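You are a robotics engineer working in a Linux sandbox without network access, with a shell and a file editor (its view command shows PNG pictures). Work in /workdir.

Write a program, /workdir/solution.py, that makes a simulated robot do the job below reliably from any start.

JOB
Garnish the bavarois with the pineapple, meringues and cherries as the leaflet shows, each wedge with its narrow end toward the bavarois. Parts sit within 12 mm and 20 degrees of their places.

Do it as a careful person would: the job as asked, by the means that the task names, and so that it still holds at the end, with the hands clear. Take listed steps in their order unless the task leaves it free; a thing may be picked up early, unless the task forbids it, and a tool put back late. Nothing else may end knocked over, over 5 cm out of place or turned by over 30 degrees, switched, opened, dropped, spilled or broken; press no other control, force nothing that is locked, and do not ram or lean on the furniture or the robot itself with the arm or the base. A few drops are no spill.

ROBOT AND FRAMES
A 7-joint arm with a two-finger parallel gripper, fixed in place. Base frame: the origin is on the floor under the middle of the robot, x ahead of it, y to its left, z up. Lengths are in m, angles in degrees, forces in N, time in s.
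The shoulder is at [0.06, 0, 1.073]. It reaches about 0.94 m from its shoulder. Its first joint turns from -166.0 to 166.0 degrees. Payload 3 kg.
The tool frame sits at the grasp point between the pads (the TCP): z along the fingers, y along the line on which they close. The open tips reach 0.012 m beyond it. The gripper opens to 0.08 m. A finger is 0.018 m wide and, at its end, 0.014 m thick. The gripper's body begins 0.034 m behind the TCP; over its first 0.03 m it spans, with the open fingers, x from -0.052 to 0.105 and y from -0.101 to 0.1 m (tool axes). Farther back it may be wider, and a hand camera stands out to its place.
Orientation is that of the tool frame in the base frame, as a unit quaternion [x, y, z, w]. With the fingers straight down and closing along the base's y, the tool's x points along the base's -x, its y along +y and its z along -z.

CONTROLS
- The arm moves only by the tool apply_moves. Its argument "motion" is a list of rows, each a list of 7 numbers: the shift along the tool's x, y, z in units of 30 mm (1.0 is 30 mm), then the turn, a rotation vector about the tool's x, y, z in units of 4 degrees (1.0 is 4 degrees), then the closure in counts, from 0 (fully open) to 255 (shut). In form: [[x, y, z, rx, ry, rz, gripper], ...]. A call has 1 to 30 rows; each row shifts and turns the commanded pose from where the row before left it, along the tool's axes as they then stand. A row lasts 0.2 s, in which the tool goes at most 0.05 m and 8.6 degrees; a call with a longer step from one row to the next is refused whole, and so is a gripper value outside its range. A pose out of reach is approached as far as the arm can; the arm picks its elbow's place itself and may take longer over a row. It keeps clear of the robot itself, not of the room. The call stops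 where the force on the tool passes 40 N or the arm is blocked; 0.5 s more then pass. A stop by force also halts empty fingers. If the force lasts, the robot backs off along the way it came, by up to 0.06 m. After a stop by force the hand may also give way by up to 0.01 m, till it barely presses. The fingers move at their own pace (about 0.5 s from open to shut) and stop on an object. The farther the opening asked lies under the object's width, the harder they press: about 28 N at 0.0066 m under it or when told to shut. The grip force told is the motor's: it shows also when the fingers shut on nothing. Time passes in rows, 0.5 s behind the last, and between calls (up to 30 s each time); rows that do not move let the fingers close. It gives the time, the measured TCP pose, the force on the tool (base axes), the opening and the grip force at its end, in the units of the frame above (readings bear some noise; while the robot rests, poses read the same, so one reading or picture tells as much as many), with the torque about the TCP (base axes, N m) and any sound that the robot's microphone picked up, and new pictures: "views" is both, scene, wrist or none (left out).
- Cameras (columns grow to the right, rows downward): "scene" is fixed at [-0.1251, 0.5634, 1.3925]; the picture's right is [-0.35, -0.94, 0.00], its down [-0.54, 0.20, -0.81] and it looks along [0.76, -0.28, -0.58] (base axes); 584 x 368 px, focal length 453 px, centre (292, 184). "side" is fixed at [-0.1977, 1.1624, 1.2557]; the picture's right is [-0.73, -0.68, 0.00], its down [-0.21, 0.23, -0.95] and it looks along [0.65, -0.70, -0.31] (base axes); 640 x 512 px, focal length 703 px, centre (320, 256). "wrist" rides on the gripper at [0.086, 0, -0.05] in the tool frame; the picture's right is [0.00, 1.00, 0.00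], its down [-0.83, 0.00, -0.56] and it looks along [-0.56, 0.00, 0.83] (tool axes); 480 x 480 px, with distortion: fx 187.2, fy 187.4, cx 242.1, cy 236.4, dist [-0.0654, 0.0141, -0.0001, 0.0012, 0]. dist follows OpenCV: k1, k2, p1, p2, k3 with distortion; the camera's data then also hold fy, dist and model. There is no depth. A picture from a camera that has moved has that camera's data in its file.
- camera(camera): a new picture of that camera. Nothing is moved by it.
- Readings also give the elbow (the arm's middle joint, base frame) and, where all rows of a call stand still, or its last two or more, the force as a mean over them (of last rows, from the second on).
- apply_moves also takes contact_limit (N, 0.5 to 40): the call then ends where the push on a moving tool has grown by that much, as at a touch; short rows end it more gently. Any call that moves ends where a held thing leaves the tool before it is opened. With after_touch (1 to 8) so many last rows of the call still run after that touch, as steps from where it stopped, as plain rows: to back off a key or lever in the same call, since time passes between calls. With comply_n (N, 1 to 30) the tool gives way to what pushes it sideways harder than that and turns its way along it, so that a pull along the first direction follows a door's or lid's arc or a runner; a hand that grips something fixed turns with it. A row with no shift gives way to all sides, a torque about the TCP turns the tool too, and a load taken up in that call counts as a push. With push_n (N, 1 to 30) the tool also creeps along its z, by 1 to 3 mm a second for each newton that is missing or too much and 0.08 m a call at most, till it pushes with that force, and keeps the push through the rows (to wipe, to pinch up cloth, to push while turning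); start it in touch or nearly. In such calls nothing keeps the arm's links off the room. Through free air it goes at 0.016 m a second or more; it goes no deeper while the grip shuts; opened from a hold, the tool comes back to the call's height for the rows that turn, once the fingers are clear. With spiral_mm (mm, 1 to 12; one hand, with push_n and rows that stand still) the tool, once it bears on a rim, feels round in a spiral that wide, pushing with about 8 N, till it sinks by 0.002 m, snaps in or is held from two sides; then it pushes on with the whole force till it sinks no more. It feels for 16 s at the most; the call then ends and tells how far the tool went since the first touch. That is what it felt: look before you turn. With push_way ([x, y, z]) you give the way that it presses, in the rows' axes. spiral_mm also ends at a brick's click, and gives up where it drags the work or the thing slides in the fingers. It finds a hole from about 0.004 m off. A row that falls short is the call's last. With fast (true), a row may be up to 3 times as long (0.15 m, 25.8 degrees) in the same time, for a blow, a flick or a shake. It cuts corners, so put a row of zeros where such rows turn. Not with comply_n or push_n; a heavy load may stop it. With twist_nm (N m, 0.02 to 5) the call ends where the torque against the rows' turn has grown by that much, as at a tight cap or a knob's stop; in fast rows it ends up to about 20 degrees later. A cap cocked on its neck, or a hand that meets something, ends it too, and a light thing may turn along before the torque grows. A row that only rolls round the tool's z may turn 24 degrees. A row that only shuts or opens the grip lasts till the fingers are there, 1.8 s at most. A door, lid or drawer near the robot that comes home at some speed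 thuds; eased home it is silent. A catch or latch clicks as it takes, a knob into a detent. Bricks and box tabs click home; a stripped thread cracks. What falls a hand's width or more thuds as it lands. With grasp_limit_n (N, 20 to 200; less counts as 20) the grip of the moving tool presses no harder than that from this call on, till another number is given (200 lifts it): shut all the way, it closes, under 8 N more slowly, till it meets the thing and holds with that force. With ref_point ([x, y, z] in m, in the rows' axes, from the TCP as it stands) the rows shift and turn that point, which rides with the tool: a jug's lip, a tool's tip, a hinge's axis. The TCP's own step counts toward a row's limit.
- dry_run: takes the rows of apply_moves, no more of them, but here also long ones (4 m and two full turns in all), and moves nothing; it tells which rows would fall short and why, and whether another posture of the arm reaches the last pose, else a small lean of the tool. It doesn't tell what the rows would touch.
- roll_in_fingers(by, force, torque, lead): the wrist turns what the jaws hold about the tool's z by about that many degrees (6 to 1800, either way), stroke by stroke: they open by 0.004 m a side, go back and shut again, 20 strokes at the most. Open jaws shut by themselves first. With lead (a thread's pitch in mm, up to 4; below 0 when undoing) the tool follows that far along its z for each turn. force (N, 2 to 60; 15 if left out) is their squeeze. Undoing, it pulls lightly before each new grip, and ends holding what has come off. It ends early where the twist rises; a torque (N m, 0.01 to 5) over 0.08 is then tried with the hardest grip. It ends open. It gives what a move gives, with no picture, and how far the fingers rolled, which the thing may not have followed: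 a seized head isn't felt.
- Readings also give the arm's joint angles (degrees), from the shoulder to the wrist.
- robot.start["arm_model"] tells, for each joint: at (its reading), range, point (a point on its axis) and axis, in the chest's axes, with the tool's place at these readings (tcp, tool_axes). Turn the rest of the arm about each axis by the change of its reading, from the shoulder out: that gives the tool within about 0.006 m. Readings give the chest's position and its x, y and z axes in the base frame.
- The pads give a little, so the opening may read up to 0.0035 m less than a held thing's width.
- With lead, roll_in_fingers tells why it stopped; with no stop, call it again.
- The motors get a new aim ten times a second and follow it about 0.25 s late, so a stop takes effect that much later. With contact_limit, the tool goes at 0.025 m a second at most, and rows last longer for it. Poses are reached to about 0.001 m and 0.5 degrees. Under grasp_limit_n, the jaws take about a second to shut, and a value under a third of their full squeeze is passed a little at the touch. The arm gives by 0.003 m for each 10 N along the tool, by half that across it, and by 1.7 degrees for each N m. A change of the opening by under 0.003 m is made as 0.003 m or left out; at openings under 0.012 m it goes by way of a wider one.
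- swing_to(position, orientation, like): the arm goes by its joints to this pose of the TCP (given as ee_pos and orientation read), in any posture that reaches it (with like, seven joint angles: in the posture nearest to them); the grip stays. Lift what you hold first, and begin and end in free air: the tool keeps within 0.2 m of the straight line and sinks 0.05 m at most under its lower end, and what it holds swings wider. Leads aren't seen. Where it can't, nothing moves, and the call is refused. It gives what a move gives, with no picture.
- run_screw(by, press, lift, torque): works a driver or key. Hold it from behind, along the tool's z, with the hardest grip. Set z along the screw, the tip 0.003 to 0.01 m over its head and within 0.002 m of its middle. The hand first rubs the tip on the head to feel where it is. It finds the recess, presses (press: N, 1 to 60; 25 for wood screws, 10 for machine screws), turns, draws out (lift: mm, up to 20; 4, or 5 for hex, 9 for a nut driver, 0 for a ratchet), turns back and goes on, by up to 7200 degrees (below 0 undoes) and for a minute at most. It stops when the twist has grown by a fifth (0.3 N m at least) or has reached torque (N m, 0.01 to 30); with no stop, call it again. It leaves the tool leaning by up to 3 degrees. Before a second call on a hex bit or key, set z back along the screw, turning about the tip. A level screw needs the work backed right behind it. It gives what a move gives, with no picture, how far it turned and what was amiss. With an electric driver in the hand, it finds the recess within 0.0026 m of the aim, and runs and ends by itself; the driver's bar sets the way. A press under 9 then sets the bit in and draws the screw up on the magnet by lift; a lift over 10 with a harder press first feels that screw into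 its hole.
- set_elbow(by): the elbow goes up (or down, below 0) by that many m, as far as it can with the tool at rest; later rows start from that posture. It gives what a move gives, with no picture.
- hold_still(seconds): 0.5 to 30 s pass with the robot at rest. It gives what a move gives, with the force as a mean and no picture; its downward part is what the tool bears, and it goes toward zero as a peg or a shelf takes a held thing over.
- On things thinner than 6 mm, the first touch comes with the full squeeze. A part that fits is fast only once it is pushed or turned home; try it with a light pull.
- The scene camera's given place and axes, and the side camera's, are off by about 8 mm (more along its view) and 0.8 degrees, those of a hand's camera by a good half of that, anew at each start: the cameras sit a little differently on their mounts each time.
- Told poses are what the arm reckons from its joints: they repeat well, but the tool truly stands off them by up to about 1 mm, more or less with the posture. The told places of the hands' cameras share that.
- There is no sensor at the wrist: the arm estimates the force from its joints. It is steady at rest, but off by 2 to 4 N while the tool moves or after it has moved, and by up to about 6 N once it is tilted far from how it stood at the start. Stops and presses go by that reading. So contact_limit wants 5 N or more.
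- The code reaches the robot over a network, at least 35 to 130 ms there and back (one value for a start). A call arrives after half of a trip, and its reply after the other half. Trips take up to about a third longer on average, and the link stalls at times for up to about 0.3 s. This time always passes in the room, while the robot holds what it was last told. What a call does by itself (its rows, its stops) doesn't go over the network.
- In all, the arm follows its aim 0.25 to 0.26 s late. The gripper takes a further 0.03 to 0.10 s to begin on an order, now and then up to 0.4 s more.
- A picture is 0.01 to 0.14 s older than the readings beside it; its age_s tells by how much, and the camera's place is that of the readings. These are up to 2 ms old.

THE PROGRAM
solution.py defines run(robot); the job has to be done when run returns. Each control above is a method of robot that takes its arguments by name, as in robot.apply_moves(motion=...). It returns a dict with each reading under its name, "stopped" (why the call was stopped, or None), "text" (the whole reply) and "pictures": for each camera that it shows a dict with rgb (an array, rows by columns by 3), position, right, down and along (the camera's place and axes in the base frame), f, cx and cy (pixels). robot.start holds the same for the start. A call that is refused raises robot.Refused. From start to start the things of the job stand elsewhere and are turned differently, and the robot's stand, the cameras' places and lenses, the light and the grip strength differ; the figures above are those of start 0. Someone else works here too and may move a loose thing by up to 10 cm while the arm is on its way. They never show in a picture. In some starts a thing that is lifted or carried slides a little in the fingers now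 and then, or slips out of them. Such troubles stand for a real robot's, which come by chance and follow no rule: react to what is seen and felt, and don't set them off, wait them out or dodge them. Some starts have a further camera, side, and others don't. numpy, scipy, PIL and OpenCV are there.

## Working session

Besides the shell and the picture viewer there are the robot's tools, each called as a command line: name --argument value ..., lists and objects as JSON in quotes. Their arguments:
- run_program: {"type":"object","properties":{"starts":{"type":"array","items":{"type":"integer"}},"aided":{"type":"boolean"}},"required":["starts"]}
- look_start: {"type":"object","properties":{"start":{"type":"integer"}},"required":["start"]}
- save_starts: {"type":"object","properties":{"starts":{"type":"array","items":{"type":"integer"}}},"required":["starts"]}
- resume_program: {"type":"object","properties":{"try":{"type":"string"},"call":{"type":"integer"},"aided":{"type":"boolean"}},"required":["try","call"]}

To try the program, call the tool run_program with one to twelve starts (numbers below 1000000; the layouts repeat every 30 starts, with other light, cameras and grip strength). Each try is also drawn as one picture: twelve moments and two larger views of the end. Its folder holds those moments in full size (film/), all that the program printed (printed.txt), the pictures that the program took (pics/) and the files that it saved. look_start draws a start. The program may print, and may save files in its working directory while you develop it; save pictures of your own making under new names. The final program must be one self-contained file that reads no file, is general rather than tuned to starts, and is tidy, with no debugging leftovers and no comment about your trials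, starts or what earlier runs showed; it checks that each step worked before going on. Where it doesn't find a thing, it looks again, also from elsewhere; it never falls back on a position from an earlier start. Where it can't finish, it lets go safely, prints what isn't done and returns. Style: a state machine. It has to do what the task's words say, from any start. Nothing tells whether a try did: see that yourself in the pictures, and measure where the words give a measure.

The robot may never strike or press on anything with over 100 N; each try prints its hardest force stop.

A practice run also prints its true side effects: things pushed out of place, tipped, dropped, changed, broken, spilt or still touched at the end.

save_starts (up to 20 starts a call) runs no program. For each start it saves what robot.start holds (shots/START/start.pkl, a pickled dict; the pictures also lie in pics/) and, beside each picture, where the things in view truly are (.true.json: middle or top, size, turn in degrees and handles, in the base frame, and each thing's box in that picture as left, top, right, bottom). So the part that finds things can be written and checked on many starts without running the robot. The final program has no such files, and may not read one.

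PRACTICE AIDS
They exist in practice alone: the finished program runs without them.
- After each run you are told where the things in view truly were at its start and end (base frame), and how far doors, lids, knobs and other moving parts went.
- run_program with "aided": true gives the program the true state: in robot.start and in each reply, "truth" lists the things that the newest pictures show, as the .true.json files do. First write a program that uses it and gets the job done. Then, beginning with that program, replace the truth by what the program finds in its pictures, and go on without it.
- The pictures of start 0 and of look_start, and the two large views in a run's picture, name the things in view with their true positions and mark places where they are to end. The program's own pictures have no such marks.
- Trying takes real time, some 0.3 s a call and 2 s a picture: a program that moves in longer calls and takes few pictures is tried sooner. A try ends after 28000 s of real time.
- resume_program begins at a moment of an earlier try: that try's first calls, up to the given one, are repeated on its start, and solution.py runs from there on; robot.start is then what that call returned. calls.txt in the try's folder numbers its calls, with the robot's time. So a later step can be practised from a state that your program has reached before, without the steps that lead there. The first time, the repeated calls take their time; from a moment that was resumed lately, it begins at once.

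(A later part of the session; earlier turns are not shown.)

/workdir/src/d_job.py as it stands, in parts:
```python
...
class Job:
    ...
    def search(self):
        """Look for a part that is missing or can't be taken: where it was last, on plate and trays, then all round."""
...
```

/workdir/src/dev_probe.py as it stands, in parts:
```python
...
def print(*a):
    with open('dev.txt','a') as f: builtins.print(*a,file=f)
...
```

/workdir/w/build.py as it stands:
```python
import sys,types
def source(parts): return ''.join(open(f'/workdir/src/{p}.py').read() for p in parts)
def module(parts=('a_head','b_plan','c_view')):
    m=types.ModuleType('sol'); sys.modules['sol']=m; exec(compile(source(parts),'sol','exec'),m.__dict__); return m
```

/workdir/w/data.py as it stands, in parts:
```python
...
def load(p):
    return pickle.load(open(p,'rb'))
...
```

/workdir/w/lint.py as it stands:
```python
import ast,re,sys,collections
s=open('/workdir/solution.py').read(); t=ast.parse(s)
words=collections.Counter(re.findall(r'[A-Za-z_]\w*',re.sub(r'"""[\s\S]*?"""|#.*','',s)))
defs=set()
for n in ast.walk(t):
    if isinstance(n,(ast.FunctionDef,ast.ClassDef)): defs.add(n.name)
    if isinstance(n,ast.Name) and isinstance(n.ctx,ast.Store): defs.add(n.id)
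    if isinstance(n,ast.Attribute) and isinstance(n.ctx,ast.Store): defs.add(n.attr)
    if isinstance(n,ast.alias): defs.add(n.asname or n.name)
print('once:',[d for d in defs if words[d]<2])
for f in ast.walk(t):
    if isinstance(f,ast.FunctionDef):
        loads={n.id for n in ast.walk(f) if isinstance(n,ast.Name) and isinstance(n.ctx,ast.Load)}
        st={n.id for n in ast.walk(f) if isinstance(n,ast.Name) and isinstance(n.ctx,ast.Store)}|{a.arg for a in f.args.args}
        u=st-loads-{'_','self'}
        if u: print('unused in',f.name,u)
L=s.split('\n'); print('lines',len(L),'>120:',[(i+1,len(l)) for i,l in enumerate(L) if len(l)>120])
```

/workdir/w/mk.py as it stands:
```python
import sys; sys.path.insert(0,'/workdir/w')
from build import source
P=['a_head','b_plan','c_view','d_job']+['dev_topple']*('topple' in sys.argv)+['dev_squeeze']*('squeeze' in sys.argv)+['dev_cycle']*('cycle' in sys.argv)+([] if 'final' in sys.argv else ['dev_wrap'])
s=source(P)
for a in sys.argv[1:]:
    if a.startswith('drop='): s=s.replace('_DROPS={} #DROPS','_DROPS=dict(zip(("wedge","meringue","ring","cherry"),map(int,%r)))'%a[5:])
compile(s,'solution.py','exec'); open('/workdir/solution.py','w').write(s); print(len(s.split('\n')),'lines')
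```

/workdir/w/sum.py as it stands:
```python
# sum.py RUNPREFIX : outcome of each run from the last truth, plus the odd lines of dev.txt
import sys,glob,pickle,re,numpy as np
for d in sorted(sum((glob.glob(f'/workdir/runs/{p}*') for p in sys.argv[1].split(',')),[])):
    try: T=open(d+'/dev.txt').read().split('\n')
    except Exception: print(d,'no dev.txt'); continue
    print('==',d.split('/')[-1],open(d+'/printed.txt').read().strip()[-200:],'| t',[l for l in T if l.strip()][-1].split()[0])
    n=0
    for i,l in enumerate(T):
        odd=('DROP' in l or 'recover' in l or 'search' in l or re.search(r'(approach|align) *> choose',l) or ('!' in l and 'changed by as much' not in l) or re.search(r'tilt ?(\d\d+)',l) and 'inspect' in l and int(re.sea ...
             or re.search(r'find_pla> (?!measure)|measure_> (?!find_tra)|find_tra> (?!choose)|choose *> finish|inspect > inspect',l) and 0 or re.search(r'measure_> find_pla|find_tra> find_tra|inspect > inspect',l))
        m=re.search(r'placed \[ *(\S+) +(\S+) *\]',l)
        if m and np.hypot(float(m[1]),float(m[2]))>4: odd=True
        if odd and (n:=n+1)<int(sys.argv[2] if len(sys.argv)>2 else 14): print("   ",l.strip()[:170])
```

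run_program --starts '[51605,3026,84900,27,22,2025]' --aided true

```text
start 51605: the program ran to its end; ended at 477 s after 295 calls; force stops 0; side effects: none; picture: runs/057_start51605/film.png
truly, at the start (base frame, m): pineapple ring middle [0.034, 0.576, 0.751], turned 6.0 degrees; pineapple wedge middle [0.096, 0.432, 0.752], turned 26.0 degrees; meringue middle [0.611, 0.621, 0.757], turned 2.0 degrees; cocktail cherry middle [0.615, 0.502, 0.753], turned 2.0 degrees; pineapple wedge middle [0.006, 0.422, 0.752], turned 106.0 degrees; meringue middle [0.521, 0.617, 0.757], turned 2.0 degrees; cocktail cherry middle [0.525, 0.499, 0.753], turned 2.0 degrees; pineapple wedge middle [0.088, 0.503, 0.752], turned -149.0 degrees; meringue middle [0.613, 0.559, 0.757], turned 2.0 degrees; cocktail cherry middle [0.617, 0.449, 0.753], turned 2.0 degrees; pineapple wedge middle [-0.002, 0.493, 0.752], turned -54.0 degrees; meringue middle [0.523, 0.555, 0.757], turned 2.0 degrees; cocktail cherry middle [0.527, 0.446, 0.753], turned 2.0 degrees; bavarois middle [0.315, 0.518, 0.779], turned 0.0 degrees
truly, at the end (base frame, m): pineapple ring middle [0.314, 0.519, 0.825], turned -24.0 degrees; pineapple wedge middle [0.411, 0.518, 0.756], turned -2.0 degrees; meringue middle [0.384, 0.449, 0.761], turned 68.0 degrees; cocktail cherry middle [0.285, 0.548, 0.822], turned 78.0 degrees; pineapple wedge middle [0.218, 0.519, 0.756], turned -179.0 degrees; meringue middle [0.243, 0.448, 0.761], turned -64.0 degrees; cocktail cherry middle [0.344, 0.548, 0.822], turned -21.0 degrees; pineapple wedge middle [0.315, 0.614, 0.756], turned 91.0 degrees; meringue middle [0.384, 0.588, 0.761], turned -171.0 degrees; cocktail cherry middle [0.284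, 0.489, 0.823], turned -34.0 degrees; pineapple wedge middle [0.314, 0.42, 0.756], turned -91.0 degrees; meringue middle [0.246, 0.587, 0.761], turned 2.0 degrees; cocktail cherry middle [0.344, 0.488, 0.822], turned 55.0 degrees; bavarois middle [0.315, 0.518, 0.779], turned 0.0 degrees; leaflet middle [0.178, 0.842, 0.873], turned -18.0 degrees; baking tray middle [0.043, 0.501, 0.746], turned 6.0 degrees
The bavarois is garnished.

start 3026: the program ran to its end; ended at 492 s after 293 calls; force stops 0; side effects: none; picture: runs/057_start3026/film.png
truly, at the start (base frame, m): pineapple ring middle [0.002, 0.584, 0.751], turned -17.0 degrees; pineapple wedge middle [0.002, 0.428, 0.752], turned 3.0 degrees; meringue middle [0.654, 0.603, 0.757], turned 10.0 degrees; cocktail cherry middle [0.674, 0.486, 0.753], turned 10.0 degrees; pineapple wedge middle [-0.085, 0.454, 0.752], turned 83.0 degrees; meringue middle [0.565, 0.588, 0.757], turned 10.0 degrees; cocktail cherry middle [0.585, 0.471, 0.753], turned 10.0 degrees; pineapple wedge middle [0.023, 0.497, 0.752], turned -172.0 degrees; meringue middle [0.664, 0.542, 0.757], turned 10.0 degrees; cocktail cherry middle [0.683, 0.434, 0.753], turned 10.0 degrees; pineapple wedge middle [-0.064, 0.523, 0.752], turned -77.0 degrees; meringue middle [0.576, 0.527, 0.757], turned 10.0 degrees; cocktail cherry middle [0.594, 0.419, 0.753], turned 10.0 degrees
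truly, at the end (base frame, m): pineapple ring middle [0.316, 0.518, 0.825], turned -32.0 degrees; pineapple wedge middle [0.22, 0.519, 0.756], turned -180.0 degrees; meringue middle [0.386, 0.448, 0.761], turned 93.0 degrees; cocktail cherry middle [0.345, 0.489, 0.823], turned -43.0 degrees; pineapple wedge middle [0.412, 0.518, 0.756], turned 0.0 degrees; meringue middle [0.247, 0.589, 0.761], turned -163.0 degrees; cocktail cherry middle [0.345, 0.548, 0.822], turned -6.0 degrees; pineapple wedge middle [0.316, 0.617, 0.756], turned 89.0 degrees; meringue middle [0.385, 0.589, 0.761], turned -171.0 degrees; cocktail cherry middle [0.285, 0.489, 0.822], turned -29.0 degrees; pineapple wedge middle [0.315, 0.422, 0.756], turned -88.0 degrees; meringue middle [0.247, 0.45, 0.761], turned 99.0 degrees; cocktail cherry middle [0.286, 0.548, 0.822], turned 57.0 degrees; bavarois middle [0.315, 0.518, 0.779], turned 0.0 degrees; baking tray middle [-0.02, 0.513, 0.746], turned -17.0 degrees; leaflet middle [0.019, 0.849, 0.873], turned -2.0 degrees
The bavarois is garnished.

start 84900: the program ran to its end; ended at 475 s after 288 calls; force stops 0; side effects: none; picture: runs/057_start84900/film.png
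truly, at the start (base frame, m): pineapple ring middle [0.448, 0.523, 0.751], turned -28.0 degrees; pineapple wedge middle [0.418, 0.369, 0.752], turned -8.0 degrees; meringue middle [0.921, 0.074, 0.757], turned -35.0 degrees; cocktail cherry middle [0.853, -0.023, 0.753], turned -35.0 degrees; pineapple wedge middle [0.338, 0.411, 0.752], turned 72.0 degrees; meringue middle [0.848, 0.126, 0.757], turned -35.0 degrees; cocktail cherry middle [0.779, 0.028, 0.753], turned -35.0 degrees; pineapple wedge middle [0.451, 0.433, 0.752], turned 177.0 degrees; meringue middle [0.886, 0.023, 0.757], turned -35.0 degrees; cocktail cherry middle [0.823, -0.067, 0.753], turned -35.0 degrees; pineapple wedge middle [0.372, 0.475, 0.752], turned -88.0 degrees; meringue middle [0.812, 0.075, 0.757], turned -35.0 degrees; cocktail cherry middle [0.749, -0.015, 0.753], turned -35.0 degrees
truly, at the end (base frame, m): pineapple ring middle [0.624, 0.25, 0.825], turned -58.0 degrees; pineapple wedge middle [0.553, 0.32, 0.756], turned 134.0 degrees; meringue middle [0.624, 0.347, 0.761], turned -133.0 degrees; cocktail cherry middle [0.624, 0.292, 0.822], turned 43.0 degrees; pineapple wedge middle [0.691, 0.18, 0.756], turned -45.0 degrees; meringue middle [0.622, 0.152, 0.761], turned 24.0 degrees; cocktail cherry middle [0.583, 0.25, 0.822], turned -58.0 degrees; pineapple wedge middle [0.691, 0.315, 0.756], turned 47.0 degrees; meringue middle [0.527, 0.251, 0.761], turned 16.0 degrees; cocktail cherry middle [0.624, 0.208, 0.822], turned 16.0 degrees; pineapple wedge middle [0.555, 0.183, 0.756], turned -137.0 degrees; meringue middle [0.719, 0.247, 0.761], turned -133.0 degrees; cocktail cherry middle [0.667, 0.249, 0.822], turned -73.0 degrees; bavarois middle [0.624, 0.25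, 0.779], turned -45.0 degrees; leaflet middle [0.745, 0.59, 0.873], turned -63.0 degrees; baking tray middle [0.413, 0.457, 0.746], turned -28.0 degrees
The bavarois is garnished.

start 27: the program ran to its end; ended at 447 s after 272 calls; force stops 0; side effects: none; picture: runs/057_start27/film.png
truly, at the start (base frame, m): pineapple ring middle [0.005, 0.638, 0.751], turned 15.0 degrees; pineapple wedge middle [0.088, 0.505, 0.752], turned 35.0 degrees; meringue middle [0.621, 0.642, 0.757], turned 1.0 degrees; cocktail cherry middle [0.623, 0.523, 0.753], turned 1.0 degrees; pineapple wedge middle [0.001, 0.482, 0.752], turned 115.0 degrees; meringue middle [0.531, 0.64, 0.757], turned 1.0 degrees; cocktail cherry middle [0.533, 0.521, 0.753], turned 1.0 degrees; pineapple wedge middle [0.069, 0.574, 0.752], turned -140.0 degrees; meringue middle [0.622, 0.58, 0.757], turned 1.0 degrees; cocktail cherry middle [0.623, 0.47, 0.753], turned 1.0 degrees; pineapple wedge middle [-0.018, 0.551, 0.752], turned -45.0 degrees; meringue middle [0.532, 0.578, 0.757], turned 1.0 degrees; cocktail cherry middle [0.533, 0.468, 0.753], turned 1.0 degrees; baking tray middle [0.025, 0.566, 0.746], turned 15.0 degrees; bavarois middle [0.315, 0.568, 0.779], turned 0.0 degrees
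truly, at the end (base frame, m): pineapple ring middle [0.314, 0.569, 0.825], turned -15.0 degrees; pineapple wedge middle [0.216, 0.566, 0.756], turned 179.0 degrees; meringue middle [0.383, 0.499, 0.761], turned 91.0 degrees; cocktail cherry middle [0.285, 0.597, 0.822], turned 76.0 degrees; pineapple wedge middle [0.414, 0.567, 0.756], turned 0.0 degrees; meringue middle [0.383, 0.634, 0.761], turned 165.0 degrees; cocktail cherry middle [0.344, 0.538, 0.822], turned 68.0 degrees; pineapple wedge middle [0.315, 0.664, 0.756], turned 90.0 degrees; meringue middle [0.247, 0.635, 0.761], turned -81.0 degrees; cocktail cherry middle [0.286, 0.539, 0.822], turned -30.0 degrees; pineapple wedge middle [0.315, 0.47, 0.756], turned -91.0 degrees; meringue middle [0.244, 0.497, 0.761], turned 89.0 degrees; cocktail cherry middle [0.345, 0.598, 0.822], turned -30.0 degrees; bavarois middle [0.315, 0.568, 0.779], turned 0.0 degrees; leaflet middle [0.21, 0.837, 0.873], turned 2.0 degrees; baking tray middle [0.025, 0.566, 0.746], turned 15.0 degrees
The bavarois is garnished.

start 22: the program ran to its end; ended at 483 s after 291 calls; force stops 0; side effects: none; picture: runs/057_start22/film.png
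truly, at the start (base frame, m): pineapple ring middle [0.011, 0.645, 0.751], turned 5.0 degrees; pineapple wedge middle [0.069, 0.499, 0.752], turned 25.0 degrees; meringue middle [0.608, 0.64, 0.757], turned 0.0 degrees; cocktail cherry middle [0.608, 0.521, 0.753], turned 0.0 degrees; pineapple wedge middle [-0.02, 0.491, 0.752], turned 105.0 degrees; meringue middle [0.518, 0.641, 0.757], turned 0.0 degrees; cocktail cherry middle [0.518, 0.522, 0.753], turned 0.0 degrees; pineapple wedge middle [0.063, 0.571, 0.752], turned -150.0 degrees; meringue middle [0.608, 0.578, 0.757], turned 0.0 degrees; cocktail cherry middle [0.607, 0.468, 0.753], turned 0.0 degrees; pineapple wedge middle [-0.027, 0.563, 0.752], turned -55.0 degrees; meringue middle [0.518, 0.579, 0.757], turned 0.0 degrees; cocktail cherry middle [0.517, 0.469, 0.753], turned 0.0 degrees; bavarois middle [0.315, 0.568, 0.779], turned 0.0 degrees; baking tray middle [0.563, 0.556, 0.746], turned 0.0 degrees
truly, at the end (base frame, m): pineapple ring middle [0.317, 0.569, 0.825], turned -36.0 degrees; pineapple wedge middle [0.413, 0.568, 0.756], turned -4.0 degrees; meringue middle [0.386, 0.498, 0.761], turned 90.0 degrees; cocktail cherry middle [0.345, 0.598, 0.822], turned -15.0 degrees; pineapple wedge middle [0.218, 0.567, 0.756], turned 177.0 degrees; meringue middle [0.386, 0.638, 0.761], turned 172.0 degrees; cocktail cherry middle [0.345, 0.538, 0.822], turned 66.0 degrees; pineapple wedge middle [0.317, 0.667, 0.756], turned 90.0 degrees; meringue middle [0.247, 0.638, 0.761], turned -82.0 degrees; cocktail cherry middle [0.286, 0.538, 0.822], turned -30.0 degrees; pineapple wedge middle [0.316, 0.471, 0.756], turned -90.0 degrees; meringue middle [0.247, 0.498, 0.761], turned 97.0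 degrees; cocktail cherry middle [0.286, 0.598, 0.822], turned 60.0 degrees; bavarois middle [0.315, 0.568, 0.779], turned 0.0 degrees; baking tray middle [0.563, 0.556, 0.746], turned 0.0 degrees; leaflet middle [0.159, 0.837, 0.873], turned -5.0 degrees
truly, parts that move: white pizza box right back ear turns from 90 (shut) to 0 (open) degrees: 0 at the start, 0 to 0 on the way, 0 at the end; white pizza box right front ear turns from 90 (shut) to 0 (open) degrees: -0 at the start, -0 to -0 on the way, -0 at the end; white pizza box right side turns from 90 (shut) to 0 (open) degrees: 0 at the start, 0 to 0 on the way, 0 at the end
The bavarois is garnished.

start 2025: the program ran to its end; ended at 474 s after 283 calls; force stops 0; side effects: none; picture: runs/057_start2025/film.png
truly, at the start (base frame, m): pineapple ring middle [0.488, 0.567, 0.751], turned -57.0 degrees; pineapple wedge middle [0.387, 0.448, 0.752], turned -37.0 degrees; meringue middle [0.913, 0.166, 0.757], turned -40.0 degrees; cocktail cherry middle [0.836, 0.075, 0.753], turned -40.0 degrees; pineapple wedge middle [0.338, 0.523, 0.752], turned 43.0 degrees; meringue middle [0.844, 0.224, 0.757], turned -40.0 degrees; cocktail cherry middle [0.767, 0.133, 0.753], turned -40.0 degrees; pineapple wedge middle [0.447, 0.487, 0.752], turned 148.0 degrees; meringue middle [0.873, 0.119, 0.757], turned -40.0 degrees; cocktail cherry middle [0.802, 0.034, 0.753], turned -40.0 degrees; pineapple wedge middle [0.398, 0.562, 0.752], turned -117.0 degrees; meringue middle [0.804, 0.176, 0.757], turned -40.0 degrees; cocktail cherry middle [0.733, 0.092, 0.753], turned -40.0 degrees; baking tray middle [0.425, 0.526, 0.746], turned -57.0 degrees; bavarois middle [0.624, 0.32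, 0.779], turned -45.0 degrees
truly, at the end (base frame, m): pineapple ring middle [0.625, 0.32, 0.825], turned -65.0 degrees; pineapple wedge middle [0.695, 0.253, 0.756], turned -46.0 degrees; meringue middle [0.625, 0.223, 0.761], turned 43.0 degrees; cocktail cherry middle [0.624, 0.363, 0.822], turned -100.0 degrees; pineapple wedge middle [0.557, 0.389, 0.756], turned 136.0 degrees; meringue middle [0.527, 0.321, 0.761], turned -55.0 degrees; cocktail cherry middle [0.583, 0.321, 0.822], turned -70.0 degrees; pineapple wedge middle [0.696, 0.392, 0.756], turned 44.0 degrees; meringue middle [0.626, 0.422, 0.761], turned -129.0 degrees; cocktail cherry middle [0.666, 0.32, 0.822], turned -77.0 degrees; pineapple wedge middle [0.555, 0.251, 0.756], turned -136.0 degrees; meringue middle [0.723, 0.322, 0.761], turned -144.0 degrees; cocktail cherry middle [0.625, 0.278, 0.822], turned 13.0 degrees; bavarois middle [0.624, 0.32, 0.779], turned -45.0 degrees; baking tray middle [0.425, 0.526, 0.746], turned -57.0 degrees; leaflet middle [0.667, 0.701, 0.873], turned -45.0 degrees
The bavarois is garnished.
```

```bash
cd /workdir; python3 w/sum.py 057; python3 - <<'E'
import glob,re,pickle
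for d in sorted(glob.glob('/workdir/runs/057*')):
    T=open(d+'/dev.txt').read().split('\n')
    g=[re.search(r'open (\S+)',l)[1] for l in T if ' grasp   >' in l]
    c=[re.search(r'open (\S+)',l)[1].split('/')[1] for l in T if ' carry   >' in l]
    L=[r for t,r in pickle.load(open(d+'/log.pkl','rb'))]
    print(d[-12:],'max',max(r['grasp_force'] for r in L),' '.join(a+'>'+b for a,b in zip(g,c)))
E
```

```text
== 057_start2025 The bavarois is garnished. | t 474
== 057_start22 The bavarois is garnished. | t 483
    ! grasp 89.2 [0.0721, 0.4993, 0.7658] [1.2, -1.3, -0.6] 0.0259 2.5 ['stopped in row 1: the held thing left the tool; the commanded pose is now the measured one']
    ! grasp 117.8 [-0.0256, 0.5606, 0.7636] [0.3, -0.1, 2.4] 0.0259 2.4 ['stopped in row 1: the held thing left the tool; the commanded pose is now the measured one']
    328  184 approach> choose   err [ -8.1 -49. ] n 4414
    331  186 approach> choose   err [ -7.4 -44.8] n 4414
== 057_start27 The bavarois is garnished. | t 447
== 057_start3026 The bavarois is garnished. | t 492
== 057_start51605 The bavarois is garnished. | t 477
    144   76 align   > choose   err [61.6 -9. ] y-2 n 4414
== 057_start84900 The bavarois is garnished. | t 475
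    204  114 approach> choose   err [-35.3  45.5] n 4314
    204  117 choose  > search
    209  117 search  > choose    n 4414
57_start2025 max 2.8 26.0/1.5>1.5 26.0/2.8>2.0 25.5/1.0>1.1 25.0/1.0>1.2 26.7/1.9>1.3 27.5/1.8>1.2 26.2/1.8>1.7 27.2/2.0>2.4 52.7/1.0>0.7 19.5/0.9>0.9 19.2/1.0>1.0 19.0/1.4>1.2 19.2/1.5>2.0
/057_start22 max 2.8 25.9/1.6>1.3 25.9/2.8>2.2 25.9/2.5>2.3 25.0/1.3>2.0 27.5/1.3>1.3 26.2/1.5>1.8 27.2/1.6>1.6 27.2/1.9>1.7 52.8/0.8>1.0 18.9/1.7>1.8 19.5/1.2>0.8 18.9/2.3>1.9 19.8/1.8>1.2
/057_start27 max 4.2 25.6/3.7>3.0 25.9/1.2>0.9 25.8/4.2>3.8 26.1/1.5>1.2 27.4/1.2>1.0 26.1/2.8>3.0 27.5/1.3>1.9 27.0/1.9>2.2 53.3/1.5>1.4 19.0/2.3>2.7 19.4/0.8>1.0 18.9/1.9>1.3 19.5/1.8>2.0
57_start3026 max 3.4 25.9/3.4>2.8 25.8/1.7>1.6 26.2/1.4>1.0 25.9/1.7>2.2 26.2/1.6>1.9 27.5/1.7>2.1 27.4/1.4>1.3 27.0/1.4>1.6 52.5/0.8>1.1 19.2/1.1>1.4 19.5/1.0>1.2 19.4/1.1>1.2 19.5/1.2>1.5
7_start51605 max 3.4 26.3/2.0>1.9 25.9/3.2>3.0 26.3/1.3>1.9 25.5/2.2>2.0 27.4/2.6>2.1 26.3/1.3>0.5 26.6/2.4>2.3 26.3/3.0>2.2 51.4/1.2>1.0 19.2/2.2>1.1 19.6/1.3>1.8 19.2/1.4>1.3 19.6/1.2>1.4
7_start84900 max 2.6 25.9/1.8>2.6 25.3/2.0>1.8 26.2/1.9>2.0 25.9/2.0>2.3 27.5/1.2>1.7 27.5/2.0>1.9 26.9/1.3>1.6 26.9/2.0>2.2 52.5/1.4>1.2 19.2/1.9>1.5 19.2/1.1>1.5 19.8/1.2>1.1 19.5/1.3>1.7
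```

```bash
cd /workdir && python3 - <<'E'
import glob,re,pickle,numpy as np
for d in sorted(glob.glob('/workdir/runs/057*')):
    T=open(d+'/dev.txt').read().split('\n')
    P=lambda l:(np.array(re.search(r'rel \[(.*?)\]',l)[1].split(),float),int(re.search(r'tilt (\d+)',l)[1]))
    g=[P(l) for l in T if ' grasp   >' in l]
    c=[P(l) for l in T if ' carry   >' in l]
    print(d[-12:],' '.join('%.1f/%d'%(np.linalg.norm(a[0]-b[0]),b[1]) for a,b in zip(g,c)))
E
grep -v "changed by as much" runs/057_start22/dev.txt | sed -n 1,30p | cut -c1-150
```

```text
57_start2025 1.8/0 0.9/4 0.7/0 0.9/0 0.5/0 0.7/0 1.2/0 1.6/0 0.2/0 0.4/0 1.0/0 1.3/0 1.1/0
/057_start22 0.1/0 1.0/0 0.5/1 1.0/0 0.7/0 0.3/0 0.5/0 1.1/0 0.7/0 0.9/0 0.4/1 0.5/0 0.5/1
/057_start27 0.7/1 1.1/1 1.0/0 0.4/0 1.1/0 1.7/0 2.1/0 1.1/1 0.4/0 0.6/0 0.9/0 0.5/0 1.5/0
57_start3026 0.9/0 1.2/0 1.1/1 0.4/0 1.0/0 1.0/0 1.8/0 1.0/0 1.0/0 0.9/0 0.2/0 0.9/0 1.0/0
7_start51605 1.0/0 0.5/0 2.2/0 0.9/0 0.7/0 1.7/0 1.7/0 1.7/0 0.7/0 0.6/0 1.1/0 0.4/0 1.0/1
7_start84900 0.9/0 1.7/0 1.7/0 1.3/0 1.8/0 0.3/0 0.5/0 0.8/0 1.1/0 0.7/0 1.4/1 0.5/0 0.5/0
    4    1 find_pla> measure_ 
   26    3 measure_> find_tra mount [ 8.1 -3.4 -4.2] [-0.19  0.32  0.11]
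   45   12 find_tra> choose    n 4414
   45   22 choose  > approach wedge [-0.02   0.49   0.744] -> [0.218 0.568 0.748] cost 0.37 lean 20 h 16.4 turn 6 105
   51   22 approach> align    err [-1.3  0.2] y-1 n 4414
   54   24 align   > grasp    err [-1.3 -0. ] y-1 n 4414
   63   26 grasp   > carry    open 25.9/1.6 rel [-2.   0.3  8.2] tilt 0
   66   32 carry   > place    open 25.9/1.3 rel [-2.1  0.4  8.2] tilt 0
   70   33 place   > inspect  
   73   36 inspect > choose   placed [-0.2 -1.2] y-3 n 4414
   73   38 choose  > approach wedge [0.07  0.499 0.744] -> [0.414 0.568 0.748] cost 0.42 lean 20 h 16.4 turn -62 -58
   80   38 approach> align    err [-1.5  0.5] y0 n 4414
   83   40 align   > grasp    err [-1.5  0.5] y-2 n 4414
   ! grasp 89.2 [0.0721, 0.4993, 0.7658] [1.2, -1.3, -0.6] 0.0259 2.5 ['stopped in row 1: the held thing left the tool; the commanded pose is now the 
   90   42 grasp   > carry    open 25.9/2.8 rel [-1.   0.6  9. ] tilt 0
   94   48 carry   > place    open 25.9/2.2 rel [-0.6  0.7  9.9] tilt 0
   99   49 place   > inspect  
  101   52 inspect > choose   placed [-1.2  0.5] y-4 n 4414
  101   54 choose  > approach wedge [-0.026  0.563  0.744] -> [0.316 0.47  0.748] cost 0.90 lean -20 h 19.4 turn 26 28
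  107   54 approach> align    err [-1.3  0.4] y-0 n 4414
  110   56 align   > grasp    err [-1.7  0.8] y1 n 4414
   ! grasp 117.8 [-0.0256, 0.5606, 0.7636] [0.3, -0.1, 2.4] 0.0259 2.4 ['stopped in row 1: the held thing left the tool; the commanded pose is now the
  120   58 grasp   > carry    open 25.9/2.5 rel [ 1.4  0.  11.2] tilt 0
  124   64 carry   > place    open 25.9/2.3 rel [ 1.4 -0.2 11.7] tilt 1
  128   65 place   > inspect  
  131   68 inspect > choose   placed [0.2 1.1] y0 n 4414
  131   70 choose  > approach wedge [0.063 0.57  0.744] -> [0.317 0.666 0.748] cost 0.96 lean 12 h 18.6 turn 120 20
  137   70 approach> align    err [-0.9 -0.3] y-2 n 4414
  140   72 align   > grasp    err [-0.9 -0.1] y0 n 4414
  155   74 grasp   > carry    open 25.0/1.3 rel [-2.9  0.4  9.2] tilt 0
```

```bash
cd /workdir && rm -rf src_bak_057 && cp -r src src_bak_057 && python3 w/mk.py final && python3 w/lint.py; grep -n "truth\|pickle\|open(" solution.py | head; md5sum solution.py
```

```text
1454 lines
once: ['carry', 'grasp', 'align', 'find_trays', 'choose', 'recover', 'measure_plate', 'finish', 'approach', 'inspect', 'search']
lines 1454 >120: []
80aab4432c9c3664c75cd3ee281e5a14  solution.py
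```

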